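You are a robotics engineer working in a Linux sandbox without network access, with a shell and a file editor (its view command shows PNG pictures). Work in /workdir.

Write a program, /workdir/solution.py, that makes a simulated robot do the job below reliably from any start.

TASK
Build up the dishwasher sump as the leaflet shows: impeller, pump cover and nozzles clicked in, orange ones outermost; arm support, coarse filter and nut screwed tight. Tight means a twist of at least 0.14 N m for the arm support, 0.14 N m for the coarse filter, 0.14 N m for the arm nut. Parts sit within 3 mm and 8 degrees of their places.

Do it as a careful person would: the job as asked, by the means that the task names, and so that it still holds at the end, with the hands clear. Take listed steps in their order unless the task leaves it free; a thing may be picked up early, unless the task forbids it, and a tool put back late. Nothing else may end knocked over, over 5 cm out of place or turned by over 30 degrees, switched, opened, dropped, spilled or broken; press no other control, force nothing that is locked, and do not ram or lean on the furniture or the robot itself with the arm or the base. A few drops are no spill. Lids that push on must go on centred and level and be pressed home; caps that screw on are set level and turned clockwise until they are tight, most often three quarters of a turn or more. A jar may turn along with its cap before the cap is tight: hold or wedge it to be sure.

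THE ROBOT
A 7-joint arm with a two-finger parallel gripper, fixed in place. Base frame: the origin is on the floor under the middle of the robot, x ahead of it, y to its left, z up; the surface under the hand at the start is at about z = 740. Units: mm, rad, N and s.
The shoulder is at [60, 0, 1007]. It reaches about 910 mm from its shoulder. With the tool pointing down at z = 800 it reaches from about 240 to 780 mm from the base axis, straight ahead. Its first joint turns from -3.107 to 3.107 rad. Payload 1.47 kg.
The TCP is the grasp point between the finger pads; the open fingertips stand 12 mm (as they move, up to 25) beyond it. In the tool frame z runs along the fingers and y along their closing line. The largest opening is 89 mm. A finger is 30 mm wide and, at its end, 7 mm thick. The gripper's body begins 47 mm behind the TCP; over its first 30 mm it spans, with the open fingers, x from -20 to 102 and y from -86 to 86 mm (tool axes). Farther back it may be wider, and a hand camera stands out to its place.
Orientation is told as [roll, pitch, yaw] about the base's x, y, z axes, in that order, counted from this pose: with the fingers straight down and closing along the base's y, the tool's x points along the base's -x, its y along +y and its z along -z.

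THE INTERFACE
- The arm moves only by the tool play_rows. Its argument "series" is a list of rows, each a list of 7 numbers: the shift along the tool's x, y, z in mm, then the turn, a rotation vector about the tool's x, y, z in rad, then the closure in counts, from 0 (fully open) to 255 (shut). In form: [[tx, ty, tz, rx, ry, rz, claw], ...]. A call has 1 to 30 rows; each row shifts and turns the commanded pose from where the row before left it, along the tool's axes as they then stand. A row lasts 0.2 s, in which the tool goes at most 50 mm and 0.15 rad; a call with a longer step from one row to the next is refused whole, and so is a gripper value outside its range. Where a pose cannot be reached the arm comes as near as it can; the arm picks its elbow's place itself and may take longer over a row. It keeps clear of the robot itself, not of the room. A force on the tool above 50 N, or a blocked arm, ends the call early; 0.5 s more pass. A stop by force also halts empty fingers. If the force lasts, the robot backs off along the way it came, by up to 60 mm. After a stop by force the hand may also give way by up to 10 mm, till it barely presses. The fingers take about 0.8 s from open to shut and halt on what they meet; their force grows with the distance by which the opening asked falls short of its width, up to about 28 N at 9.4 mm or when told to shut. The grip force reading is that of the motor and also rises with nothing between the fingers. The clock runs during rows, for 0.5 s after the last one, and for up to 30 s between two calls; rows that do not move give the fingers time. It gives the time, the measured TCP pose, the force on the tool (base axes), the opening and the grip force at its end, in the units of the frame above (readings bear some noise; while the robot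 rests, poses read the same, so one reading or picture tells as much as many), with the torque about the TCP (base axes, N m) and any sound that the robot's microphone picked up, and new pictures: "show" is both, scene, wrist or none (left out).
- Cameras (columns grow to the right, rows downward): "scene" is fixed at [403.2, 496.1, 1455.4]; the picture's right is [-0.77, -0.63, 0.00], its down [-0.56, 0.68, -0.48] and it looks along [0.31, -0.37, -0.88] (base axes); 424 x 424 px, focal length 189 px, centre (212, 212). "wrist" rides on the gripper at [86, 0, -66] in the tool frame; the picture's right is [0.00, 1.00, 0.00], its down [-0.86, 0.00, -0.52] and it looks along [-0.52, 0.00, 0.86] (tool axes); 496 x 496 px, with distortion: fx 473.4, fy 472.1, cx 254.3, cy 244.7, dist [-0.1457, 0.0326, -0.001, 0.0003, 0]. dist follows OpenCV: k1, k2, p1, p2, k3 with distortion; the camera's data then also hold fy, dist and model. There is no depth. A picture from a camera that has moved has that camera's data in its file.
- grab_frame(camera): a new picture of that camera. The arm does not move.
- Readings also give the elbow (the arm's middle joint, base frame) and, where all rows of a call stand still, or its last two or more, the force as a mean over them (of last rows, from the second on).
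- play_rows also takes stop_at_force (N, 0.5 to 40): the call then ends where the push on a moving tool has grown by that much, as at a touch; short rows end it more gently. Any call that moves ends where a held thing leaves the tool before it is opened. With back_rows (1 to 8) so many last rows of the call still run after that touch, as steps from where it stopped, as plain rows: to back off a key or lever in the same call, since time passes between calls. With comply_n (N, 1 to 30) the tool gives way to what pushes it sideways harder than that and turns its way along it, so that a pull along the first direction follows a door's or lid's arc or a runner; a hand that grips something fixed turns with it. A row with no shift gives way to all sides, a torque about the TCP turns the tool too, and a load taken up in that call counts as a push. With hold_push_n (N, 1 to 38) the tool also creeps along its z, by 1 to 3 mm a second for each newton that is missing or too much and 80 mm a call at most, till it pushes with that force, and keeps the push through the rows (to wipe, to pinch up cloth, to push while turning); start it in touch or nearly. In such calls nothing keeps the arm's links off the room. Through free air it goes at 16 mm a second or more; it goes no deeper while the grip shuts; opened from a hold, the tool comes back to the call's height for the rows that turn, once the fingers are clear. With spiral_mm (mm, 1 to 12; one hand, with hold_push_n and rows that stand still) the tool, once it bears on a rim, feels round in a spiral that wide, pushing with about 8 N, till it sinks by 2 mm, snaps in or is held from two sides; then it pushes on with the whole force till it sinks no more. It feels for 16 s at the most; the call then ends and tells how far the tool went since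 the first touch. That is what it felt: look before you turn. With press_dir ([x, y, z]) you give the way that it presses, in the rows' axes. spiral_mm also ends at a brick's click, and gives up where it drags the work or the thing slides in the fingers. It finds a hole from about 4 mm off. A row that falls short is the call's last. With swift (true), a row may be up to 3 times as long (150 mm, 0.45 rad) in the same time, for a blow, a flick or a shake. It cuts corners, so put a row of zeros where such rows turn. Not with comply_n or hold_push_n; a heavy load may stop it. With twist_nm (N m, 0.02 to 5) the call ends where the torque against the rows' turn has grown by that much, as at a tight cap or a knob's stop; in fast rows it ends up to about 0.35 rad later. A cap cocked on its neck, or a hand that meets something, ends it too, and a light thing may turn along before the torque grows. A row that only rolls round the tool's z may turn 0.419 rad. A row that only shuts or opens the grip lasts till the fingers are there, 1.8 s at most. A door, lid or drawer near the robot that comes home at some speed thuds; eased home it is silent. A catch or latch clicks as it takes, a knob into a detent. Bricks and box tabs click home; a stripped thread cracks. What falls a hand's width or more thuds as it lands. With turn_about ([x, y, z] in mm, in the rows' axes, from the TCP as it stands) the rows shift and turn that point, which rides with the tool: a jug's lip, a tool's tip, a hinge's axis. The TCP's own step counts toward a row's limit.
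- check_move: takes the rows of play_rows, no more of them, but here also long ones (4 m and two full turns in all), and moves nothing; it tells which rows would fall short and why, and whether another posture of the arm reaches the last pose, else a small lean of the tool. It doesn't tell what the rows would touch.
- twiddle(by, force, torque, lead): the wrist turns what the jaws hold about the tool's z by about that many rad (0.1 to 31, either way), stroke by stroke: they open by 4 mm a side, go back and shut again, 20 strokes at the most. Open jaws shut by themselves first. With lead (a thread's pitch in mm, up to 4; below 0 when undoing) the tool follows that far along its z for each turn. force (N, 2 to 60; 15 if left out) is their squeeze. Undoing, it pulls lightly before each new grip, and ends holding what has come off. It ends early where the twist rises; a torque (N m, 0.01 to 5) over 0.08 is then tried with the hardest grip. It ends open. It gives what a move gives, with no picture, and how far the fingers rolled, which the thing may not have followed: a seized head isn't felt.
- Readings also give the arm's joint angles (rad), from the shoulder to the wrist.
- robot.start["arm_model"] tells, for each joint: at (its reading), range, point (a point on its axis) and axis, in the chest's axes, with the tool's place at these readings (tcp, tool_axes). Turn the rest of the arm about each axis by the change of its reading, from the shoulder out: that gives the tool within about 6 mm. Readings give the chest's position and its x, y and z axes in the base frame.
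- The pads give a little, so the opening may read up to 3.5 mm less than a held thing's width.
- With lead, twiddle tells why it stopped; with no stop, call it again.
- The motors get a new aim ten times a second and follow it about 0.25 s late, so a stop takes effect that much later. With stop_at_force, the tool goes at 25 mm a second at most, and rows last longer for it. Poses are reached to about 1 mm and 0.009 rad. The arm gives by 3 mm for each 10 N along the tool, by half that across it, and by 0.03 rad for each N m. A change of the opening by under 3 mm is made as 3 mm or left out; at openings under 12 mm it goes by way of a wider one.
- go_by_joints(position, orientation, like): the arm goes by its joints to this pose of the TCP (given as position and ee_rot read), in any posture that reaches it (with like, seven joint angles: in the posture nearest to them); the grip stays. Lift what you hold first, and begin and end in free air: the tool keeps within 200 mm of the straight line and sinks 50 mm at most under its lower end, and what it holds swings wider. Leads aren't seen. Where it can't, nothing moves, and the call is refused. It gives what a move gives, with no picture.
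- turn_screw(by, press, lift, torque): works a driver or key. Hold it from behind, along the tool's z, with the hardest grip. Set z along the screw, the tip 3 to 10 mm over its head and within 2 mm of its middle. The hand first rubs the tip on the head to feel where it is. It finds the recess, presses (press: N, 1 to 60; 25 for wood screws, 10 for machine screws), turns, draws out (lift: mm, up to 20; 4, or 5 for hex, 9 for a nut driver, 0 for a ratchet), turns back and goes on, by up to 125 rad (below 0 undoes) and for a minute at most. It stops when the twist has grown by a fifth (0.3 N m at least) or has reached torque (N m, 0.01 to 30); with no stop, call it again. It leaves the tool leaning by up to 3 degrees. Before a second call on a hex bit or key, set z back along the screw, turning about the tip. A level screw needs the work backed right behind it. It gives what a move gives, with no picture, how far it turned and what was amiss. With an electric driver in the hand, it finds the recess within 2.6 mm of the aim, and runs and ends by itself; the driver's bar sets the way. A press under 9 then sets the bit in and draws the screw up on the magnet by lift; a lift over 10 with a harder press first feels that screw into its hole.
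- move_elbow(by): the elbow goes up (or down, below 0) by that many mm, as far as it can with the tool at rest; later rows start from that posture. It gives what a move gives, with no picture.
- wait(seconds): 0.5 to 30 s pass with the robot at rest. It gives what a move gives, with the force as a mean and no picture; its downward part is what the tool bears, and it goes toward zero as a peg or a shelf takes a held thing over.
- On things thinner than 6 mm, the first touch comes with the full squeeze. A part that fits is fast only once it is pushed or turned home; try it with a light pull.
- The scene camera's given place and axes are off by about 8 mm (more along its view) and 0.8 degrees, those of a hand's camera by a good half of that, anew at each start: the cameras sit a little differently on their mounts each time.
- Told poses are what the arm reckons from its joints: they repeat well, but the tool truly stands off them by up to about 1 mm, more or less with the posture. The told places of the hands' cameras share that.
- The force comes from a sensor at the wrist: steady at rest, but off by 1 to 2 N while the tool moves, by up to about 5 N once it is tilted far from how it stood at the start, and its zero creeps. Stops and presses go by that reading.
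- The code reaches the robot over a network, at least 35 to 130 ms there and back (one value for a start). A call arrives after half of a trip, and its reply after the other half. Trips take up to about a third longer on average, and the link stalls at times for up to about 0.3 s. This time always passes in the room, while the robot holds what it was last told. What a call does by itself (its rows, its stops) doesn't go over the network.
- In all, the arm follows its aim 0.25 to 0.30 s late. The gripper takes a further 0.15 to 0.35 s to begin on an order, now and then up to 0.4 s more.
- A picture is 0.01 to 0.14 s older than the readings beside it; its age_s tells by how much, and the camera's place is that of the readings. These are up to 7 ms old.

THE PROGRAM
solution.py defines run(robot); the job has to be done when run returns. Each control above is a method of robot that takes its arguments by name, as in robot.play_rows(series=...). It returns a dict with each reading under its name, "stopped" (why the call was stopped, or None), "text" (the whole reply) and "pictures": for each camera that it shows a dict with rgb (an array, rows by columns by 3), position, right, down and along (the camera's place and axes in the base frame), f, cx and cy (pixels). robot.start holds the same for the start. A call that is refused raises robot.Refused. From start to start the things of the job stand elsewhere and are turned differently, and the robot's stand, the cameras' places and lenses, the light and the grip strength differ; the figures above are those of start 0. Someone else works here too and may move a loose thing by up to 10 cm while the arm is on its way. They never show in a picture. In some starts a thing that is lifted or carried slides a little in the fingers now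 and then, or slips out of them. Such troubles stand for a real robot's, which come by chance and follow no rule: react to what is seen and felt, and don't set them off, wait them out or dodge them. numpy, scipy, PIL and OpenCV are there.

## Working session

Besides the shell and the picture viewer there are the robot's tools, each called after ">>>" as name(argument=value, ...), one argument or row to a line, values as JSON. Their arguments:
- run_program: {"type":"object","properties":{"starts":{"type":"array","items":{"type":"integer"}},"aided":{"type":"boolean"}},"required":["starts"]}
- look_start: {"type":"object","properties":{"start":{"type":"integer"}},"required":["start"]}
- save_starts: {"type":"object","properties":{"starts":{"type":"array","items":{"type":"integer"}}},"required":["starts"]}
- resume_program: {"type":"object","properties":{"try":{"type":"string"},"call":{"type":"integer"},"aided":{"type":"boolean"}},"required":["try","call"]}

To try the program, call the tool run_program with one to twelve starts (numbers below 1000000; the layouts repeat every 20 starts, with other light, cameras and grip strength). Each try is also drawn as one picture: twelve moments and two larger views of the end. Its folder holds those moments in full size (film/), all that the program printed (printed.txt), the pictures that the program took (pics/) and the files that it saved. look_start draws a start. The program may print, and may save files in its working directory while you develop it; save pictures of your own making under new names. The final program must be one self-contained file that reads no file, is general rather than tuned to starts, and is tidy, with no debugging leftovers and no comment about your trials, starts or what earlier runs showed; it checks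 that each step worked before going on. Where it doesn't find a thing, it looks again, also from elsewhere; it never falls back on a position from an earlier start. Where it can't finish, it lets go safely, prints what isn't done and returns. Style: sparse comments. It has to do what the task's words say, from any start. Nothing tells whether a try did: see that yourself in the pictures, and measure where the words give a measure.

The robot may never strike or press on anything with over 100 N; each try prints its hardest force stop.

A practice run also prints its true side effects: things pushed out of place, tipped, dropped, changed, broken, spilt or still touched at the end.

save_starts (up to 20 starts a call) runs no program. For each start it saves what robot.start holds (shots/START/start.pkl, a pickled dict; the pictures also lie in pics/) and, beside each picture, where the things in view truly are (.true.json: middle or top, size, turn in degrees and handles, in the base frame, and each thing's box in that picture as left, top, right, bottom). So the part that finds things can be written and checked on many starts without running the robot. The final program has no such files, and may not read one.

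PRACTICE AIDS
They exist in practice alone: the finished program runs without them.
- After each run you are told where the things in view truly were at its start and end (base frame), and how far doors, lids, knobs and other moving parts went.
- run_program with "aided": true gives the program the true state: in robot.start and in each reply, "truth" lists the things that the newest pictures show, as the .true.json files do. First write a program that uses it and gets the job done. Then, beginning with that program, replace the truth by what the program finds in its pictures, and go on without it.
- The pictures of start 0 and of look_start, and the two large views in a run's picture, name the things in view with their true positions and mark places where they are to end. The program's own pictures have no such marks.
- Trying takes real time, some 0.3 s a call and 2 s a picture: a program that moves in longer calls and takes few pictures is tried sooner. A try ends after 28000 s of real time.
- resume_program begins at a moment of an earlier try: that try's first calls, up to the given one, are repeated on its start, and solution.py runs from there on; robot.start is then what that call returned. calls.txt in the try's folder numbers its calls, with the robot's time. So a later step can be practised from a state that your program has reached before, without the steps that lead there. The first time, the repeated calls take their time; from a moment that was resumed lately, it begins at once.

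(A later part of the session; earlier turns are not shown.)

```bash
cd /workdir/dev/src; cat f_plan.py
```

```text
MARGINS = np.array([0, 0.5, 1, 1, 2, 4, 5])
ROOMY = 25.0
SLIGHT_LEANS = tuple(np.radians(np.outer([10, 20, 30], [1, -1]).ravel()))
STEEP_LEANS = tuple(np.radians(np.outer([40, 50, 60, 70, 80, 90, 105, 120, 135, 150], [1, -1]).ravel()))


def hand_gap(points, width, most=ROOMY):
    """How far points, in tool axes, keep from the hand."""
    x, y, z = points[:, 0], np.abs(points[:, 1]), points[:, 2]
    for (low, high), margin in zip(hand_boxes(width), MARGINS):
        a, b = low - margin - most, high + margin + most
        near = (x > a[0]) & (x < b[0]) & (y > a[1]) & (y < b[1]) & (z > a[2]) & (z < b[2])
        if near.any():
            close = np.c_[x[near], y[near], z[near]]
            most = min(most, norm(close - np.clip(close, low, high), axis=1).min() - margin)
    return most


def hand_height(tool, width, boxes=None):
    """The height of the lowest corner of the hand, or of its first boxes."""
    up = tool.R[2] * [1, -np.sign(tool.R[2, 1]), 1]
    return tool.p[2] + ((hand_boxes(width) * up).min(1).sum(1) - 2 * MARGINS)[:boxes].min()


class Space:
    """The room that some things and the table leave for the robot and its load."""

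    def __init__(self, bodies, chain, level):
        self.points = np.vstack([body.skin() for body in bodies] + [chain.base])
        self.columns, self.tree = self.points.T.copy(), cKDTree(self.points)
        self.chain, self.level = chain, level

    def round_hand(self, tool, width):
        return hand_gap((tool.R.T @ self.columns).T - tool.p @ tool.R, width)

    def round_points(self, points, radii=0.0):
        distances = self.tree.query(points, distance_upper_bound=np.max(radii) + ROOMY)[0]
        return min(ROOMY, (distances - radii).min())

    def round_links(self, q):
        tool, _, joints = self.chain.forward(q)
        centres = np.vstack([[tool.back(d).p for d in (190, 230, 270)], np.linspace(joints[5], joints[3], 6)])
        radii = np.r_[np.full(3, 55), np.full(6, 80)]
        return min(self.round_points(centres, radii), (centres[:, 2] - radii).min() - self.level)

    def round_tool(self, tool, width, load):
        room = min(self.round_hand(tool, width), hand_height(tool, width) - self.level)
        if load is None:
            return room
        points = tool.out(load)
        return min(room, self.round_points(points), points[:, 2].min() - self.level)

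    def passable(self, poses, width, load):
        """Whether the hand and its load can go through the poses; near the ends they need less room."""
        ends = [(end, self.round_tool(end, width, load)) for end in (poses[0], poses[-1])]
        for pose in poses[1:-1]:
            need = min(room - 1.5 + 0.2 * norm((pose.p - end.p)[:2]) + 15 * norm(rotvec(pose.R @ end.R.T))
                       for end, room in ends)
            if self.round_tool(pose, width, load) < min(need, 20):
                return False
        return True

    def reachable(self, poses, q):
        """Whether the arm can follow the poses from this posture."""
        for pose in poses:
            q = self.chain.solve(pose, q)
            if q is None or self.round_links(q) < -5:
                return False
        return True


class Hold(NamedTuple):
    """Where a part can be pinched: its width, between which heights and, unless it is round, across which bearing."""
    width: float
    low: float
    high: float
    across: float = None

    def opened(self, by):
        return min(self.width + by, OPEN)


HOLDS = {
    'diverter disc': [Hold(18, 5.5, 15)],
    'check valve': [Hold(12, 11, 22)],
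    'impeller': [Hold(14, 9.5, 17)],
    'pump cover': [Hold(46.8, 8.5, 23)],
    'arm support': [Hold(30, 22, 62), Hold(20, 64, 100), Hold(84, 1, 17)],
    'filter screen': [Hold(10, 4.5, 17, 0), Hold(52, 4.5, 17, np.pi / 2)],
    'fine filter': [Hold(80, 77.5, 86)],
    'coarse filter': [Hold(11, 87.5, 101, np.pi / 2), Hold(48, 5, 80)],
    'bearing ring': [Hold(36, 2, 10)],
    'spray arm': [Hold(48, 2, 16, np.pi / 2), Hold(38, 16.8, 20)],
    'blue nozzle': [Hold(17, 9.5, 16)],
    'orange nozzle': [Hold(17, 9.5, 16)],
    'thrust washer': [Hold(32, 1.8, 8)],
    'arm nut': [Hold(31, 2, 12.3)],
}


class Grasp(NamedTuple):
    cost: float
    hold: Hold
    lean: float
    opening: float
    tool: Pose


@functools.cache
def pad_places(name, hold, lean):
    """Tool poses on the part, with the camera toward its x, at which the pads bear well; the best come first."""
    R, tip, shape = hand(0, lean), fingertip(hold.width), SHAPES[name]
    skin = shape.skin @ turn(Z * (0 if hold.across is None else hold.across + np.pi / 2))
    line = np.linspace(Z * hold.low, Z * hold.high, 40)
    heights = np.arange(hold.low - 12 * bool(lean), hold.high + 12, max(1, (hold.high - hold.low) / 10))
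    places = []
    for height, aside in itertools.product(heights, np.arange(-12, 13, 2) if lean else [0]):
        tool = Pose([aside, 0, height], R).back(tip)
        x, _, z = tool.into(line).T
        touching = (np.abs(x) < 13) & (z < tip - 1.5 * bool(lean) + 0.1) & (z > tip - 28)
        length = touching.mean() * (hold.high - hold.low)
        if length > min(4.5, 0.45 * (hold.high - hold.low)):
            cost = 8 / min(length, 22) + abs(x[touching].mean()) / 40 + abs(height - shape.height / 2) / 200
            places.append((cost, tool))
    return [(cost, tool) for cost, tool in sorted(places, key=lambda place: place[0])
            if all(hand_gap(tool.into(skin), hold.opened(by), 2) > 0.7 for by in (2, 14))]


class Planner:
    """Chooses grasps on a body, and places for it on the table."""

    def __init__(self, body, space, chart, shunned):
        self.body, self.space, self.chart, self.chain, self.shunned = body, space, chart, space.chain, shunned

    def access(self, tool, width):
        """The cost of coming to this pose along the tool's axis, and the posture there; None if it is barred."""
        room = self.space.round_hand(tool, width)
        q = self.chain.solve(tool) if room > 1 else None
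        if q is None or self.space.round_links(q) < 0 or any(self.chain.solve(near, q) is None
                                                             for near in (tool.back(80), tool + Z * 45)):
            return None
        room = min(room, *(self.space.round_hand(tool.back(d), width) for d in (22, 45)))
        wrist_reach = norm((tool.back(Chain.WRIST + 60).p - self.chain.base)[:2])
        strain = (ramp(abs(q[6]), 2.2, 2.9) + ramp(q[3], 0.9, 0.45) + ramp(q[3], 2.85, 3.05) + ramp(abs(q[4]), 1.5, 3)
                  + ramp(q[5], -1.2, -1.55) + 0.04 * abs(q[6]) + 2 * ramp(wrist_reach, 330, 170))
        failures = sum(norm(tool.p - bad.p) < 25 and norm(rotvec(tool.R.T @ bad.R)) < 0.4 for bad in self.shunned)
        return (5 / min(room, 15) + between(tool.axis, -Z) ** 2 + strain + 2 * failures, q) if room > 1 else None

    def blindness(self, tool, pose):
        """How far other things are in the way when the camera looks at the body from over the grasp."""
        sight = np.linspace(pose.out(self.body.shape.middle), tool.back(55).out(CAMERA.p), 24)[2:]
        return ramp(self.space.round_points(sight), 12, 4)

    def grasps(self, leans, pose=None, holds=None, sunk=False):
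        """The grasps that can be reached, cheapest first; sunk keeps the fingers off the end that goes into a seat."""
        pose, name, found = pose or self.body.pose, self.body.name, []
        for hold, lean in itertools.product(holds or HOLDS[name], leans):
            keyed = hold.across is not None
            for heading in hold.across + np.array([-0.5, 0.5]) * np.pi if keyed else np.radians(range(0, 360, 15)):
                frame = Pose(R=turn(Z * heading))
                if (pose.R @ frame.R @ hand(0, lean))[2, 2] > -0.35:
                    continue
                cost, tool = next(((cost, frame @ tool) for cost, tool in pad_places(name, hold, lean)
                                   if self.above_table(pose @ frame @ tool, hold)
                                   and (not sunk or hand_height(tool, hold.width, 1) > hold.low - 0.6)), (0, None))
                if not tool or hand_gap(tool.into(self.body.shape.skin), hold.opened(7), 2) < 0.5:
                    continue
                narrow = self.space.round_hand(pose @ tool, hold.opened(14)) < 5
                opening = hold.opened(7 if narrow else 14)
                access = self.access(pose @ tool, opening)
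                if access:
                    cost += access[0] + 0.5 * (narrow + HOLDS[name].index(hold)) + 3 * self.blindness(pose @ tool, pose)
                    found.append(Grasp(cost, hold, lean, opening, tool))
        return sorted(found, key=lambda grasp: grasp.cost)

    def above_table(self, tool, hold):
        return all(hand_height(tool, hold.opened(by)) > self.space.level + 1.5 for by in (0, 14))

    def places(self, grasp, poses, bias=0.0):
        """(cost, pose) for those poses that the body can be brought to in this grasp; bias favours a low last joint."""
        options = []
        for pose in poses:
            access = self.above_table(pose @ grasp.tool, grasp.hold) and self.access(pose @ grasp.tool, grasp.hold.opened(8))
            if access:
                options.append((access[0] + bias * access[1][6], pose))
        return sorted(options, key=lambda option: option[0])

    def spots(self):
        """Bare places within easy reach, roomy and near ones first."""
        low, high = self.chart.table.min(0), self.chart.table.max(0)
        grid = np.mgrid[low[0]:high[0]:20, low[1]:high[1]:20].reshape(2, -1).T
        reach = norm(grid - self.chain.base[:2], axis=1)
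        room = np.minimum(cKDTree(self.space.points[:, :2]).query(grid)[0], [self.chart.inset(spot) - 15 for spot in grid])
        cost = (norm(grid - self.body.middle[:2], axis=1) / 400 + np.abs(reach - 490) / 200
                - np.minimum(room, self.body.shape.radius + 55) / 25)
        chosen = []
        for i in np.argsort(cost):
            if 290 < reach[i] < 660 and room[i] > 30 and all(norm(grid[i] - spot) > 45 for spot in chosen):
                chosen.append(grid[i])
        return chosen[:14]

    def rests(self, spot, like):
        """Poses at the spot, tilted like the given one, in which the body keeps clear of the rest."""
        shape = self.body.shape
        first = like + np.r_[spot - like.out(shape.middle)[:2], 0]
        poses = [first.turned(turn(Z * yaw), np.r_[spot, 0]) for yaw in np.radians(range(0, 360, 20))]
        return [pose for pose in poses if self.space.round_points(pose.out(shape.skin[::3])) > 15
                and min(self.chart.inset(point) for point in pose.out(shape.skin[::len(shape.skin) // 30])) > 12]

    def transfer(self, grasps, upright, leans, holds=None):
        """A grasp, and a pose on the table to bring the body to, from which it can be taken with one of the leans."""
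        rests = [self.rests(spot, Pose(Z * self.space.level) if upright else self.body.pose) for spot in self.spots()]
        kinds = {(grasp.hold, grasp.lean): grasp for grasp in grasps[::-1] if not upright or abs(grasp.lean) < 1.6}
        plans = []
        for grasp in sorted(kinds.values(), key=lambda grasp: grasp.cost):
            for rank, poses in enumerate(rests):
                places = self.places(grasp, poses)[:1 if upright else None]
                found = [(grasp.cost + cost + then.cost + 0.1 * rank, grasp, pose) for cost, pose in places
                         for then in self.grasps(leans, pose, holds)[:1]]
                plans += found
                if found:
                    break
            if len(plans) > 3:
                break
        return min(plans, key=lambda plan: plan[0], default=(None,))[1:]

    def direct(self, seats, leans, holds):
        """A grasp in which the body can go straight to one of its seats."""
        grasps = self.grasps(leans, holds=holds, sunk=True)[:12 if self.body.shape.period or len(leans) > 1 else 1]
        plans = [(grasp.cost + cost, grasp) for grasp in grasps for cost, _ in self.places(grasp, seats)]
        return min(plans, key=lambda plan: plan[0], default=(0, None))[1]

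    def route(self, seats):
        """The next grasp, and the pose on the table where the body first has to go, if any."""
        large = self.body.shape.radius > 100
        holds = HOLDS[self.body.name][:None if large else 1]
        if self.body.pose.axis[2] > 0.98:
            grasp = self.direct(seats, (0, *SLIGHT_LEANS) if large else (0,), holds)
            if grasp:
                return grasp, None
        elif self.body.shape.radius < 16:
            grasp = self.direct(seats, (np.pi / 2, -np.pi / 2), holds)
            if grasp:
                return grasp, None
        grasps = self.grasps((0, *SLIGHT_LEANS, *STEEP_LEANS))
        plan = self.transfer(grasps, True, (0,), holds) or self.transfer(grasps, False, STEEP_LEANS[4:10:2])
        if not plan:
            raise Trouble(f'there is no way to take the {self.body.name}')
        return plan
```

```bash
cd /workdir/dev/src; cat g_work.py
```

```text
THINGS = [name for name in SHAPES if not name.endswith(' nozzle')] + ['blue nozzle'] * 4 + ['orange nozzle'] * 2


class Barred(Trouble):
    """There is no free way to a pose."""


class Bench:
    """The robot at its table: it gets about, and keeps track of where things are."""

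    def __init__(self, robot):
        self.arm, self.eye = Arm(robot), Eye()
        self.chain, self.level = self.arm.chain, TABLE
        self.held = self.chart = self.wood = None
        self.shunned, self.last_seen = [], {}

    def named(self, name):
        return [body for body in self.eye.bodies if body.name == name]

    def forget(self, body):
        self.eye.bodies.remove(body)
        self.last_seen[body.name] = body.middle

    def space(self, *without):
        return Space([body for body in self.eye.bodies if body not in (self.held, *without)], self.chain, self.level)

    def planner(self, body):
        return Planner(body, self.space(body), self.chart, self.shunned)

    def look(self, reply=None):
        if not (reply and reply.get('pictures')):
            reply = self.arm.play([], 1, show='wrist')
        return View(reply['pictures']['wrist'], self.arm.pose, self.arm.width, self.eye)

    def ways(self, goal):
        """Lists of polar waypoints from here to the goal, short ones first."""
        here, there = self.chain.polar(self.arm.aim), self.chain.polar(goal)
        yield here, there
        top = min(max(here[2], there[2]), self.level + 330)
        for rise, pull in (0, 0), (30, 0), (70, 0), (30, 50), (120, 0), (70, 110), (130, 110), (0, 200), (200, 200):
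            up, over = (np.r_[end[0] + np.clip(470 - end[0], -pull, pull), end[1], top + rise, end[3:]] for end in (here, there))
            yield from ((here, over, there), (here, up, there), (here, up, over, there))
            if pull > 100:
                yield here, up, up * [1, 1, 1, 0, 0, 1], over * [1, 1, 1, 0, 0, 1], over, there

    def travel(self, *goals):
        """Takes the tool to the first of the goals that a free way leads to; gives its number and the view from there."""
        load = self.held and self.held.local.out(self.held.shape.skin[::4])
        space = self.space()
        goals = [(i, goal) for i, goal in enumerate(goals) if self.chain.solve(goal) is not None]
        for attempt in range(2 * bool(goals)):
            if attempt:
                self.unwind(space, load)
            for i, goal, way in ((i, goal, way) for i, goal in goals for way in self.ways(goal)):
                legs = [self.chain.arc(a, b) for a, b in zip(way, way[1:]) if np.abs(a - b).max() > 1e-6]
                poses = [self.arm.aim] + sum(legs, [])
                if space.passable(poses, self.arm.width, load) and space.reachable(poses[2::2], self.arm.q):
                    log('way', len(way), way[1][2], self.arm.q)  #dev
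                    reply = self.check(self.arm.follow(sum((leg[1::2] + leg[-1:] for leg in legs), []), 1, show='wrist'))
                    if norm(self.arm.pose.p - goal.p) < 6 and norm(rotvec(self.arm.pose.R.T @ goal.R)) < 0.04:
                        log('landed', self.arm.pose.p - self.arm.aim.p)  #dev
                        self.arm.settle()
                        return i, self.look(reply)
                    break
        raise Barred('the way is barred')

    def unwind(self, space, load):
        """Brings the arm to a plain posture high above the table."""
        log('unwind', self.arm.q)  #dev
        here = self.chain.polar(self.arm.pose)
        for rise, pull in (250, 200), (180, 100), (100, 0):
            up = np.r_[here[0] + np.clip(470 - here[0], -pull, pull), here[1], min(here[2] + rise, self.level + 380), here[3:]]
            poses = [self.arm.aim] + self.chain.arc(here, up)
            if space.passable(poses, self.arm.width, load):
                self.check(self.arm.follow(poses[2::2]))
                break
        plain = self.chain.solve(self.chain.placed(np.r_[470, here[1], self.level + 340, 0, 0, np.clip(here[5], -2, 2)]))
        shares = np.linspace(0, 1, 25)[:, None]
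        for raised in (0, 0.3, 0.6):
            path = self.arm.q + shares * (plain - self.arm.q) + np.sin(np.pi * shares) * raised * np.array([0, -1, 0, -1, 0, 0, 0])
            tools = [self.chain.forward(q)[0] for q in path]
            if min(min(space.round_tool(tool, self.arm.width, load), space.round_links(q)) for tool, q in zip(tools, path)) > 20:
                for hops in ([24], [12, 24], range(4, 25, 4))[bool(raised):]:
                    with contextlib.suppress(Refusal):
                        for i in hops:
                            self.check(self.arm.jump(tools[i], path[i]))
                        return

    @staticmethod
    def check(reply):
        if reply['stopped']:
            raise Trouble(f'a move was {reply["stopped"]}')
        return reply

    def views_from(self, choices):
        """A view for each list of poses that holds one within reach."""
        views = []
        for poses in choices:
            with contextlib.suppress(Barred):
                views.append(self.travel(*poses)[1])
        return views

    def over(self, reach, angle, height, lean):
        """The tool's pose for a picture from above a spot on the table."""
        R = hand(angle, lean)
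        return Pose(self.chain.base + reach * flat(angle) + Z * (self.level + height) - R @ CAMERA.p, R)

    def survey(self, shift=0.0):
        """Pictures of the whole table."""
        rings = (430, 0.35, range(100, -60, -38)), (690, 0.543, range(-56, 110, 26))
        return self.views_from([self.over(reach, np.radians(angle + shift), 490, lean)]
                               for reach, lean, angles in rings for angle in angles)

    def look_round(self, spot):
        """Pictures of the table round a spot, which the fingers leave free."""
        reach, angle = self.chain.polar(Pose(spot))[:2]
        return self.views_from([self.over(far, angle + aside / far, height, np.clip(0.45 + np.arctan((reach - far) / height), 0, 0.9))
                                for height, far in ((380, np.clip(reach, 400, 700)), (420, np.clip(reach, 480, 620)))]
                               for aside in (-45, 45))

    def calibrate(self, sump, survey):
        """Measures the sump from all round, and with it the camera's mount and the table's height."""
        way = bearing(sump.middle - self.chain.base)
        spot = self.chain.base + flat(way) * min(norm((sump.middle - self.chain.base)[:2]), 590) + Z * self.level
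        views = self.views_from([Pose(spot + Z * height, hand(way + angle))] for height, angles in
                                ((290, (0,)), (250, (-1.6, 1.6)), (160, (2.4, 0.8, -0.8, -2.4))) for angle in angles)
        if len(views) < 4:
            return
        moves = np.array([slide(X, 25), slide(Y, 25), spin(Z, 0.15)])
        pose, _ = self.eye.fit(sump, views[:1], moves, fine=[slide(Z, 15)])
        pose, _ = self.eye.refine(sump, pose + Z * (self.level - pose.p[2]), views[:3], moves, 14, True)
        pose, _ = self.eye.refine(sump, pose, views, moves, 5, True)
        views += [view for view in survey if len(self.eye.outline(sump, pose, view)) > 200]
        sump.pose, share = self.eye.refine(sump, pose, views, np.array([*moves, slide(Z, 3)]), 3, True)
        log('calibrated', sump.pose.p, sump.pose.yaw, share, self.eye.mount.p, rotvec(self.eye.mount.R) * 200)  #dev
        if share > 0.45:
            self.level, self.eye.calibrated = sump.pose.p[2], True

    def missing(self):
        names = list(THINGS)
        for body in self.eye.bodies:
            names.remove(body.name)
        return names

    def explore(self):
        """Finds the sump, and then all else."""
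        self.arm.move(self.arm.pose + Z * max(0, self.level + 380 - self.arm.pose.p[2]), 45, 0)
        for shift in (0, 12, -9):
            self.eye.bodies, self.eye.mount = [], Pose()
            views = self.survey(shift)
            self.wood = table_tint(views)
            self.chart = Chart(views, self.wood, self.level)
            self.chart.find(self.eye, ['sump', 'leaflet'])
            for sump in self.named('sump'):
                self.calibrate(sump, views)
            if self.eye.calibrated:
                self.eye.bodies = self.named('sump')
                self.chart = Chart(views, self.wood, self.level)
                self.chart.find(self.eye, self.missing())
                log('missing', self.missing())  #dev
                return
        raise Trouble('the sump was not found')

    def search(self, name):
        """Looks for a thing that is not where it was: round that place, then all over the table."""
        near = self.last_seen.pop(name, None)
        for shift in (None, 13, -6)[near is None:]:
            views = self.look_round(near) if shift is None else self.survey(shift)
            found = views and Chart(views, self.wood, self.level, self.chart.table).find(self.eye, [name])
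            log('search', name, shift, near, found and found[0].middle)  #dev
            if found:
                return found[0]
        raise Trouble(f'the {name} was not found')

    def measure(self, body, view):
        """Fits a body that rests on the table; tells whether it is there."""
        shape, poses = body.shape, [body.pose]
        if len(self.eye.outline(body, body.pose, view)) < 25:
            return True
        if shape.radius < 16:
            poses += [shape.resting(body.middle, yaw, tilt, self.level) for tilt in shape.tilts
                      for yaw in np.arange(0, 6.2 if tilt else 0.1, np.pi / 4)]
        fits = [self.eye.fit(body, [view], loose_moves(shape, pose, 7, min(12 / shape.radius, 0.45)), pose) for pose in poses]
        pose, share = max(fits, key=lambda fit: fit[1])
        if shape.period and shape.radius < 70:
            pose, share = self.eye.fit(body, [view], [spin(pose.axis, shape.period / 2)], pose, loose_moves(shape, pose, 3, 0.1))
        report('measure', self, body, pose, share, view)  #dev
        if share > 0.3:
            body.pose = pose
        return share > 0.3


class Handler(Bench):
    """Picks parts up, measures them in the fingers and puts them down."""

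    @staticmethod
    def hover_distance(body, grasp):
        depth = fingertip(grasp.opening) - grasp.tool.into(body.shape.skin)[:, 2].min()
        return np.clip(depth + 16, 45, 80)

    def pick(self, body, grasp):
        """Takes the body up; tells False if it has to be planned for anew."""
        before = self.origin = body.pose
        tool = before @ grasp.tool
        self.arm.grip(grasp.opening)
        self.shunned.append(tool)
        if not self.measure(body, self.travel(tool.back(self.hover_distance(body, grasp)))[1]):
            self.forget(body)
            return False
        if norm(body.pose.out(grasp.tool.p) - tool.p) > 5 or norm(rotvec(before.R.T @ body.pose.R)) > 0.12:
            self.shunned.pop()
            return False
        self.close_on(body, grasp)
        self.shunned.pop()
        probe(self, 'closed')  #dev
        self.check(self.arm.move(self.arm.pose + Z * 40, 15, 0))
        return True

    def close_on(self, body, grasp):
        tool, distance = body.pose @ grasp.tool, self.hover_distance(body, grasp)
        self.arm.move(tool.back(distance - 14), rest=0)
        blocked = self.arm.move(tool, 10, stop_at_force=9)['stopped']
        if not blocked:
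            self.arm.grip(0)
        if blocked or abs(self.arm.width + 0.5 - grasp.hold.width) > 3.5:
            self.arm.grip(grasp.opening)
            self.arm.move(tool.back(distance))
            raise Trouble(f'the fingers did not close on the {body.name}')
        self.held, self.grasp = body, grasp
        body.ride(self.arm)
        body.local = body.local + -body.local.out(Z * grasp.hold.high)[1] * Y

    def measure_load(self, view):
        """Fits the held body, which may have slid or turned between the pads."""
        body, (x, y, z) = self.held, self.arm.pose.R.T
        fine = [slide(y, 1)] + [spin(body.pose.axis, 0.03)] * bool(body.shape.period)
        still = self.eye.fit(body, [view], [slide(x, 2)], fine=fine)
        slid = self.eye.fit(body, [view], [slide(x, 7), slide(z, 9), spin(y, 0.2)], fine=fine)
        report('still', self, body, *still, view)  #dev
        report('slid', self, body, *slid, view)  #dev
        body.pose, share = slid if slid[1] > 1.2 * still[1] + 0.06 else still
        return share

    def release(self, by=8):
        body, self.held = self.held, None
        body.ride(None)
        self.arm.grip(self.grasp.hold.opened(by))
        self.arm.move(self.arm.pose.back(self.hover_distance(body, self.grasp)), 15, 0)

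    def put_down(self, *poses):
        """Sets the held body on the table in the first of the poses that it can be brought to."""
        body = self.held
        i, view = self.travel(*((pose + Z * 35) @ body.local.inverse() for pose in poses))
        self.measure_load(view)
        tool = poses[i] @ body.local.inverse()
        self.check(self.arm.move(tool + Z * 12, rest=0))
        self.arm.move(tool + Z * -5, 3, stop_at_force=3)
        log('put down', body.pose.p - poses[i].p)  #dev
        self.release(10)
        body.pose = poses[i]

    def holding(self):
        """Whether the fingers still hold their load; a lost one will be looked for."""
        if self.held:
            self.arm.play([], 3)
            if self.arm.width < self.grasp.hold.width - 5:
                self.held.ride(None)
                self.forget(self.held)
                log('LOST', self.held.name, self.held.middle)  #dev
                self.held = None
        return bool(self.held)

    def set_aside(self):
        """Empties the hand: what it holds goes back where it came from, or to another bare place."""
        if self.holding():
            body = self.held
            self.arm.move(self.arm.pose + Z * np.clip(self.level + 170 - body.pose.p[2], 0, 110), 12, 0)
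            planner = self.planner(body)
            rests = [pose for spot in planner.spots()[:3] for _, pose in planner.places(self.grasp, planner.rests(spot, self.origin))[:1]]
            self.put_down(*rests, self.origin)
```

```bash
cd /workdir/dev/src; cat h_job.py; cat ../hooks.py; cat ../build.py
```

```text
class Step(NamedTuple):
    """A part, its seat on its base, how far it goes in, how it is made fast, and how far above its seat that begins."""
    part: str
    seat: tuple
    travel: float
    fixing: str = 'rest'
    catch: float = 0.0
    force: float = 0.0
    base: str = 'sump'


STEPS = [
    Step('diverter disc', (*NECK, 36.2), 14),
    Step('check valve', (*DRAIN, 34.2), 8),
    Step('impeller', (*PUMP, 36.2), 11, 'click', 1.1, 20),
    Step('pump cover', (*PUMP, 36.2), 18, 'click', 1.1, 20),
    Step('arm support', (*NECK, 42.8), 11, 'screw', 6),
    Step('filter screen', (0, 0, 66), 91),
    Step('fine filter', (*WELL, 4.4), 76),
    Step('coarse filter', (*WELL, 8), 83, 'screw', 4),
    Step('bearing ring', (*NECK, 106), 51),
    Step('spray arm', (*NECK, 116), 41),
    *(Step('orange nozzle' if jet == JETS[-1] else 'blue nozzle', (side * jet, 0, 9), 7, 'click', 7, 12, 'spray arm')
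      for side in (-1, 1) for jet in JETS),
    Step('thrust washer', (*NECK, 136), 21),
    Step('arm nut', (*NECK, 145), 12, 'screw', 6),
]
TIGHT = 0.21


class Job(Handler):
    """Goes through the leaflet's steps."""

    def __init__(self, robot):
        super().__init__(robot)
        self.done = 0

    @property
    def sump(self):
        return self.named('sump')[0]

    def seats(self, step):
        period = SHAPES[step.part].period if step.fixing != 'screw' else 0
        place = self.named(step.base)[0].pose.out(np.array(step.seat, float))
        return [Pose(place, turn(Z * (self.sump.pose.yaw + angle))) for angle in np.arange(0, 6.2, period or np.pi / 12)]

    def loose_part(self, name):
        parts = [body for body in self.named(name) if body.carrier is None]
        return min(parts, key=lambda body: norm(body.middle - self.arm.pose.p)) if parts else self.search(name)

    def fetch(self, step):
        """Gets the part into the fingers the right way up, by way of the table if need be."""
        for _ in range(6):
            body = self.search(step.part) if step.part in self.last_seen else self.loose_part(step.part)
            grasp, rest = self.planner(body).route(self.seats(step))
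            log('route', body.name, body.middle, grasp.hold, np.degrees(grasp.lean), grasp.cost, rest and rest.p)  #dev
            if self.pick(body, grasp):
                if rest is None:
                    return body
                self.put_down(rest)
        raise Trouble(f'the {step.part} could not be taken up')

    def fit_sump(self, view):
        """Measures the sump, which may have crept; tells whether it is there."""
        sump = self.sump
        if len(self.eye.outline(sump, sump.pose, view)) < 60:
            log('sump hidden')  #dev
            return True
        for reach, least in (1.2, 0.6), (5, 0.5), (14, 0.42):
            pose, share = self.eye.fit(sump, [view], [slide(X, reach), slide(Y, reach), spin(Z, reach / 120)])
            report('base', self, sump, pose, share, view)  #dev
            if share > least:
                sump.pose = pose
                return True
        return False

    def find_sump(self):
        """Finds the sump after it was moved; what is mounted in it goes along."""
        sump = self.sump
        mounted = [body for body in self.eye.bodies if body.carrier not in (None, self.arm)]
        self.eye.bodies = [body for body in self.eye.bodies if body not in mounted]
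        self.forget(sump)
        try:
            found = self.search('sump')
            self.eye.bodies.remove(found)
            sump.pose = found.pose
        finally:
            self.eye.bodies += [sump, *mounted]

    def fit_spray_arm(self, view):
        """Measures how the spray arm has turned and tipped on its spindle."""
        body = self.named('spray arm')[0]
        tip, shifts = spin(body.pose.R[:, 1], 0.05), [slide(X, 1), slide(Y, 1)]
        for moves, fine, least in (([spin(Z, 0.12), tip], shifts, 0.5), ([spin(Z, 0.1), *np.multiply(shifts, 5)], [tip], 0.5),
                                   ([spin(Z, 0.8), tip], shifts, 0.35)):
            pose, share = self.eye.fit(body, [view], moves, fine=[*fine, slide(Z, 0.7)])
            report('base', self, body, pose, share, view)  #dev
            if share > least:
                body.pose = pose
                return
        raise Trouble('the spray arm is not where it should be')

    def bring(self, body, step):
        """Takes the held part over its seat and measures both; gives the seat."""
        base = self.named(step.base)[0]
        for _ in range(3):
            places = self.planner(body).places(self.grasp, self.seats(step), 0.5 * (step.fixing == 'screw'))
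            seats = [seat for _, seat in places[:4]]
            i, view = self.travel(*((seat + Z * (step.travel + 25)) @ body.local.inverse() for seat in seats))
            local = base.pose.inverse() @ seats[i]
            self.measure_load(view)
            if self.fit_sump(view):
                if step.base == 'spray arm':
                    self.fit_spray_arm(view)
                return base.pose @ local
            self.find_sump()
        raise Trouble('the sump is not where it should be')

    def lower(self, body, goal, step):
        """Lets the part down until it bears at the goal; it feels for the opening if it lands on a rim."""
        tool = goal @ body.local.inverse()
        self.check(self.arm.move(tool + Z * (step.travel - step.catch + 6), 10, 0))
        for attempt in range(3):
            if attempt:
                self.arm.play([], 5, hold_push_n=9, spiral_mm=4, press_dir=(-Z @ self.arm.pose.R).tolist())
                tool = self.arm.pose + Z * min(goal.p[2] - body.pose.p[2], 0)
            touched = self.arm.move(tool + Z * -5, 4, stop_at_force=4)['stopped']
            log('contact', body.pose.p - goal.p)  #dev
            if not touched or not self.holding():
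                break
            if body.pose.p[2] < goal.p[2] + 1.6 or self.slid_to(body, goal):
                return
        raise Trouble(f'the {body.name} did not go in')

    def slid_to(self, body, goal):
        """Whether the part, having slid in the fingers, is at the goal although the hand is not."""
        view, moves = self.look(), [slide(X, 1.2), slide(Y, 1.2)]
        here = self.eye.fit(body, [view], moves)
        there = self.eye.fit(body, [view], moves, goal)
        report('here', self, body, *here, view)  #dev
        report('there', self, body, *there, view)  #dev
        if there[1] > max(here[1] + 0.1, 0.4):
            body.pose = there[0]
            return True
        return False

    def slide_in(self, body, seat):
        """Lands a nozzle beside its hole and slides it there, as a touch on the rim would set the spray arm spinning."""
        outward = flat(bearing(seat.p - self.named('spray arm')[0].pose.p))
        tool = seat @ body.local.inverse() + 8 * outward
        self.check(self.arm.move(tool + Z * 12, 10, 1))
        if not self.arm.move(tool + Z * -12, 3, stop_at_force=3)['stopped'] or not self.holding():
            raise Trouble(f'the {body.name} did not meet the spray arm')
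        log('contact', body.pose.p - seat.p)  #dev
        self.arm.move(self.arm.pose + (seat.p - outward - body.pose.p) * [1, 1, 0], 1.2, 1)
        log('slid', body.pose.p - seat.p)  #dev

    def push(self, force):
        """Pushes down, leaning inward as the arm gives outward; tells whether a snap was heard."""
        way = 0.13 * flat(bearing(self.chain.base - self.arm.pose.p)) - Z
        self.arm.move(self.arm.pose + 30 * way, 1.2, 0, stop_at_force=force)
        return 'snap' in self.arm.heard

    def press(self, body, step):
        """Pushes the part, harder and harder, until it snaps in."""
        if not any(self.push(step.force * share) for share in (0.5, 0.7, 1, 1.4)):
            raise Trouble(f'the {body.name} did not click in')

    def wind(self, axis, angle, step, **options):
        """Turns clockwise round an upright axis and down along a thread, with a light push."""
        start = self.arm.aim + Z * (self.arm.pose.p[2] - self.arm.aim.p[2] - 1.8)
        angles = np.linspace(0, angle, int(angle / step) + 2)[1:]
        return self.arm.follow([start.turned(turn(-Z * a), axis) + Z * (-0.4 * a) for a in angles], 0, **options)

    def screw(self, body, seat):
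        """Turns the part, stroke by stroke, until it is tight."""
        self.arm.play([], 2)
        slack = self.arm.twist
        for _ in range(40):
            if self.arm.q[6] > 2.3:
                self.regrip(body, seat)
            stopped = self.wind(seat.p, min(2.4 - self.arm.q[6], 2.3), 0.08, twist_nm=0.12)['stopped']
            log('screw', self.arm.q[6], body.pose.p - seat.p, self.arm.twist - slack)  #dev
            for _ in range(14 if stopped or self.arm.twist > slack + 0.1 else 0):
                self.wind(seat.p, 0.04, 0.04)
                log('tighten', self.arm.q[6], body.pose.p - seat.p, self.arm.twist - slack)  #dev
                if self.arm.twist > slack + TIGHT:
                    return
        raise Trouble(f'the {body.name} did not get tight')

    def regrip(self, body, seat):
        """Lets go of the part, turns back and takes it again."""
        tool, keyed = self.arm.pose, bool(body.shape.period)
        back = np.pi if keyed else 4.3
        body.ride(None)
        self.arm.grip(self.grasp.hold.opened(46 if keyed else 10))
        self.arm.move(tool, rest=0)
        self.arm.play(np.tile([0, 0, 0, 0, 0, -back / 12], (12, 1)), 1)
        self.arm.settle()
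        self.arm.move(tool.turned(turn(Z * back), seat.p), rest=1)
        self.arm.grip(0)
        body.ride(self.arm)

    def insert(self, body, step):
        base = self.named(step.base)[0]
        seat = self.bring(body, step)
        self.arm.heard = ''
        if step.base == 'spray arm':
            self.slide_in(body, seat)
        else:
            self.lower(body, seat + Z * step.catch, step)
        if step.fixing == 'click':
            self.press(body, step)
        if step.fixing == 'screw':
            self.screw(body, seat)
            seat = seat.turned(turn(Z * (body.pose.yaw - seat.yaw)), seat.p)
        log('in', body.pose.p - seat.p)  #dev
        self.release()
        body.pose, body.fast = seat, step.fixing == 'screw'
        body.ride(base)
        seated(self, body)  #dev

    def turn_spray_arm(self, yaw):
        """Turns the spray arm on its spindle."""
        body = self.named('spray arm')[0]
        space = self.space(body, *(other for other in self.eye.bodies if other.carrier is body))
        angle = wrap(yaw - body.pose.yaw)
        for grasp, by in itertools.product(self.planner(body).grasps((0,)), (angle, angle - np.sign(angle) * 2 * np.pi)):
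            tool = body.pose @ grasp.tool
            poses = [tool.turned(turn(Z * a), body.pose.p) for a in np.linspace(0, by, 28)]
            tips = np.vstack([pose.out(grasp.tool.into(np.outer([-156, 156], X) + 25 * Z)) for pose in poses])
            if (space.reachable(poses, self.chain.solve(tool)) and space.round_points(tips) > 12
                    and min(space.round_hand(pose, grasp.opening) for pose in poses) > 2):
                break
        else:
            raise Trouble('there is no room to turn the spray arm')
        self.arm.grip(grasp.opening)
        view = self.travel(tool.back(self.hover_distance(body, grasp)))[1]
        self.fit_sump(view)
        self.fit_spray_arm(view)
        self.close_on(body, grasp)
        by += wrap(yaw - body.pose.yaw - by)
        self.arm.follow([self.arm.aim.turned(turn(Z * a), body.pose.p) for a in np.linspace(0, by, int(abs(by) / 0.1) + 2)[1:]])
        self.release()
        body.ride(self.sump)

    def carry_out(self, step):
        if step.base == 'spray arm':
            yaw = self.sump.pose.yaw + np.pi * (step.seat[0] > 0)
            body = self.named('spray arm')[0]
            if not any(other.carrier is body for other in self.eye.bodies):
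                body.pose = body.pose.turned(turn(Z * np.pi * round(wrap(yaw - body.pose.yaw) / np.pi)), body.middle)
            if abs(wrap(yaw - body.pose.yaw)) > 0.3:
                self.turn_spray_arm(yaw)
        self.insert(self.fetch(step), step)

    def finish(self):
        """Sets the spray arm along the sump, and takes the hand away."""
        body = self.named('spray arm')[0]
        self.arm.move(self.arm.pose + Z * 60, rest=0)
        self.fit_spray_arm(self.look())
        if abs(wrap(body.pose.yaw - self.sump.pose.yaw, np.pi)) > 0.06:
            self.turn_spray_arm(body.pose.yaw + wrap(self.sump.pose.yaw - body.pose.yaw, np.pi))
        self.arm.move(self.arm.pose + Z * (self.level + 330 - self.arm.pose.p[2]))

    def persist(self, action, *arguments):
        """Tries an action several times, each time from an empty hand."""
        for tries_left in reversed(range(4)):
            try:
                self.set_aside()
                return action(*arguments)
            except Trouble as trouble:
                log('TROUBLE', trouble)  #dev
                if not tries_left:
                    raise

    def work(self):
        self.explore()
        while self.done < len(STEPS):
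            checkpoint(self)  #dev
            self.persist(self.carry_out, STEPS[self.done])
            self.done += 1
        checkpoint(self)  #dev
        self.persist(self.finish)

    def give_up(self, trouble):
        with contextlib.suppress(Trouble):
            self.set_aside()
        self.arm.grip(OPEN)
        self.arm.move(self.arm.pose + Z * 80)
        print(f'Stopped, as {trouble}. Not done:', ', '.join(step.part for step in STEPS[self.done:]) or 'the last check')


def run(robot):
    robot = patched(robot)  #dev
    job = Job(robot)
    resume(job)  #dev
    try:
        job.work()
    except Trouble as trouble:
        job.give_up(trouble)
import pickle, os, time as _time
_LOG = None
_CALLS = [0]
_T = [0.0]
np.set_printoptions(suppress=True, precision=2, linewidth=200)
def log(*a):
    global _LOG
    if _LOG is None: _LOG = open('log.txt', 'w')
    print('[%d %.0f]' % (_CALLS[0], _T[0]), *a, file=_LOG, flush=True)
_LAST = [None]
def note_call(control, arguments):
    _LAST[0] = (control, {k: (len(v) if k == 'series' else v) for k, v in arguments.items() if k not in ('like', 'orientation', 'position', 'press_dir', 'turn_about') and v != 'none'})
    if control == 'go_by_joints': _LAST[0] = (control, np.array(arguments['like']))
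def trace(arm, reply):
    _T[0] = reply['t']
    if reply.get('pictures'): TRUTH['now'] = reply.get('truth')
    if _LAST[0] is None: return
    _CALLS[0] += 1
    known = ('stopped', 'text', 't', 'position', 'ee_rot', 'force', 'mean force', 'ft_torque', 'width', 'grasp_force', 'joint angles', 'elbow', "joints allow a turn about the tool's z of", 'pictures', 'chest position', 'chest axes', 'truth')
    extra = {k: v for k, v in reply.items() if k not in known}
    log('   .', _LAST[0][0][:5], _LAST[0][1], 'p', reply['position'], 'F', arm.force.round(1), 'T', reply['ft_torque'], 'w', reply['width'], 'STOP %s' % reply['stopped'][8:(45 if 'as was asked' in reply['stopped'] else 160)] if reply['stopped'] else '', {k: v for k, v in extra.items() if not k.startswith('stopped')} or '', 'dq %s' % (arm.q - _LAST[0][1]) if _LAST[0][0] == 'go_by_joints' and np.abs(arm.q - _LAST[0][1]).max() > 0.1 else '')
def save_view(name, reply, arm):
    pickle.dump(dict(pic=reply['pictures']['wrist'], p=arm.pose.p, R=arm.pose.R, q=arm.q, width=arm.width, truth=reply.get('truth')), open(name + '.pkl', 'wb'))
def overlay(eye, body, pose, view, zoom=2, crop=True):
    im = cv2.resize((255 * (view.rgb[..., ::-1] / 255.) ** .7).astype(np.uint8), None, fx=zoom, fy=zoom, interpolation=cv2.INTER_CUBIC)
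    edges = eye.outline(body, pose, view)
    if len(edges) < 3: return im
    _, px, n = eye.image(edges, pose, view); off, st = view.nearest_edges(px, n, 1.0)
    for u, d, s in zip(px, off, st): cv2.circle(im, tuple(np.round((u + .5) * zoom - .5).astype(int)), 1, (0, 255, 0) if abs(d) < .8 and s > .17 else (0, 0, 255), -1)
    if crop:
        lo, hi = (np.maximum(px.min(0) - 15, 0) * zoom).astype(int), ((px.max(0) + 15) * zoom).astype(int)
        im = im[lo[1]:hi[1], lo[0]:hi[0]]
    return im
SEEN = []
def seen(body, merit, ok): SEEN.append((body, merit, ok))
_N = [0]
TRUTH = {}
_NAMES = {'dishwasher sump': 'sump', 'pump impeller': 'impeller'}
def true_of(body, pose):
    m = pose.out(body.shape.middle)
    c = [t for t in TRUTH.get('now') or [] if _NAMES.get(t['name'], t['name']) == body.name]
    if not c: return ''
    t = min(c, key=lambda t: norm(np.array(t['centre']) - m))
    return 'ERR %s tilt %.1f/%.1f yaw %.1f/%.1f' % (m - t['centre'], np.degrees(between(pose.axis, Z)), t['tilt'], np.degrees(pose.yaw), t['yaw'])
def report(what, job, body, pose, share, view):
    _N[0] += 1
    d = (pose.out(body.shape.middle) - body.middle)
    log(what, '#%d' % _N[0], body.name, 'share %.2f' % share, 'moved', d, 'tool', d @ view.tool.R, 'rot', np.degrees(rotvec(pose.R @ body.pose.R.T) @ view.tool.R), true_of(body, pose))
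    cv2.imwrite('o%03d_%s_%s.jpg' % (_N[0], what, body.name.replace(' ', '')), overlay(job.eye, body, pose, view, 1, False), [cv2.IMWRITE_JPEG_QUALITY, 88])
    pickle.dump(dict(pic=view.picture, p=view.tool.p, R=view.tool.R, width=view.width, state=state_of(job), body=job.eye.bodies.index(body) if body in job.eye.bodies else None, truth=TRUTH.get('now')), open('o%03d.pkl' % _N[0], 'wb'))
def probe(job, what):
    if not PROBE: return
    view = job.look(); body = job.held; x, y, z = job.arm.pose.R.T
    report(what, job, body, *job.eye.fit(body, [view], [slide(X, 2), slide(Y, 2)]), view)
PROBE = True
def state_of(job):
    B = job.eye.bodies
    return dict(bodies=[(b.name, b.local.p, b.local.R, 'arm' if b.carrier is job.arm else B.index(b.carrier) if b.carrier else None) for b in B], mount=(job.eye.mount.p, job.eye.mount.R), level=job.level, wood=job.wood, table=job.chart.table,
                done=getattr(job, 'done', 0), aim=(job.arm.aim.p, job.arm.aim.R), claw=job.arm.claw, start=job.start, calls=_CALLS[0], n=_N[0])
def checkpoint(job):
    log('=== STEP', job.done, STEPS[job.done].part if job.done < len(STEPS) else 'end', 'after call', _CALLS[0], 'cpu %.0f' % _time.process_time())
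    pickle.dump(state_of(job), open('state%02d.pkl' % job.done, 'wb'))
    if job.done >= STOP_AT: raise KeyError('stop')
STOP_AT = 99
RESUME = None
def restore(job, s):
    job.eye.bodies = B = [Body(n, Pose(p, R)) for n, p, R, _ in s['bodies']]
    for b, (_, _, _, c) in zip(B, s['bodies']): b.carrier = job.arm if c == 'arm' else None if c is None else B[c]; b.fast = c not in ('arm', None) and b.name in ('arm support', 'coarse filter', 'arm nut')
    job.eye.mount, job.eye.calibrated, job.level, job.wood = Pose(*s['mount']), True, s['level'], s['wood']
    job.chart = Chart.__new__(Chart); job.chart.table = s['table']
_KEEP = ('arm_model', 'chest position', 'chest axes')
def _state():
    import base64
    return pickle.loads(base64.b64decode(RESUME))
def patched(robot):
    if RESUME is None: return robot
    class R2:
        start = {**robot.start, **_state()['start']}
        def __getattr__(self, k): return getattr(robot, k)
    return R2()
def resume(job):
    job.start = {k: job.arm.robot.start[k] for k in _KEEP}
    if RESUME is None: return
    s = _state(); restore(job, s); job.explore = lambda: None
    job.done, job.arm.aim, job.arm.claw = s['done'], Pose(*s['aim']), s['claw']; _CALLS[0] = s['calls']; _N[0] = s['n']
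def seated(job, body):
    view = job.look()
    if body.carrier.name == 'spray arm': job.fit_spray_arm(view)
    report('seated', job, body, *job.eye.fit(body, [view], [slide(Z, 1.5), slide(X, 1), slide(Y, 1)]), view)
import sys, glob, re, base64, os
def source(final=False, extra=None, state=None, sets=()):
    parts = [open(f).read().rstrip('\n') for f in sorted(glob.glob('/workdir/dev/src/*.py'))]
    if not final: parts.insert(1, open('/workdir/dev/hooks.py').read())
    if extra: parts.append(open(extra).read())
    if state: parts.append('RESUME = %r' % base64.b64encode(open(state, 'rb').read()))
    parts += list(sets)
    s = '\n\n\n'.join(parts) + '\n'
    if final: s = ''.join(l for l in s.splitlines(True) if not l.rstrip().endswith('#dev'))
    return s
if __name__ == '__main__':
    a = sys.argv[1:]; final = '--final' in a
    extra = next((x for x in a if x.endswith('.py')), None); state = next((x for x in a if x.endswith('.pkl')), None)
    open('/workdir/solution.py', 'w').write(source(final, extra, state, [x for x in a if '=' in x]))
    compile(open('/workdir/solution.py').read(), 'solution.py', 'exec')
    if state:
        import pickle; print('resume at call', pickle.load(open(state, 'rb'))['calls'])
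```

```bash
cd /workdir; python3 dev/build.py runs/016_start45/state11.pkl
```

```text
resume at call 268
```

>>> resume_program(
  try="016_start45",
  call=268,
  aided=true,
)

```text
start 45: the program ran to its end; ended at 1302 s after 349 calls; force stops 0; side effects: none; picture: runs/020_start45/film.png
truly, at the start (base frame, mm): dishwasher sump middle [537.0, 66.0, 776.0], turned -81.0 degrees; check valve middle [613.0, -154.0, 752.0], turned -86.0 degrees; diverter disc middle [429.0, -190.0, 748.0], turned 166.0 degrees; filter screen middle [582.0, 405.0, 748.0], turned -92.0 degrees; fine filter middle [602.0, -334.0, 783.0], turned -74.0 degrees; bearing ring middle [309.0, 325.0, 745.0], turned -148.0 degrees; spray arm middle [377.0, 110.0, 750.0], turned -89.0 degrees; pump impeller middle [516.0, -169.0, 749.0], turned -97.0 degrees; pump cover middle [312.0, -169.0, 752.0], turned 149.0 degrees; arm support middle [699.0, -205.0, 765.0], turned -156.0 degrees; coarse filter middle [442.0, -349.0, 774.0], turned 141.0 degrees
truly, at the end (base frame, mm): dishwasher sump middle [503.0, 134.0, 776.0], turned -94.0 degrees; filter screen middle [503.0, 134.0, 814.0], turned -94.0 degrees; spray arm middle [498.0, 69.0, 866.0], turned 53.0 degrees; thrust washer middle [498.0, 70.0, 880.0], turned -166.0 degrees; coarse filter middle [508.0, 204.0, 799.0], turned -49.0 degrees; orange nozzle middle [414.0, -42.0, 875.0], turned 157.0 degrees; blue nozzle middle [441.0, -6.0, 875.0], turned -92.0 degrees; blue nozzle middle [529.0, 109.0, 875.0], turned -66.0 degrees; blue nozzle middle [468.0, 30.0, 875.0], turned 48.0 degrees; arm nut middle [498.0, 69.0, 894.0], turned 151.0 degrees
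Stopped, as the spray arm is not where it should be. Not done: the last check
```

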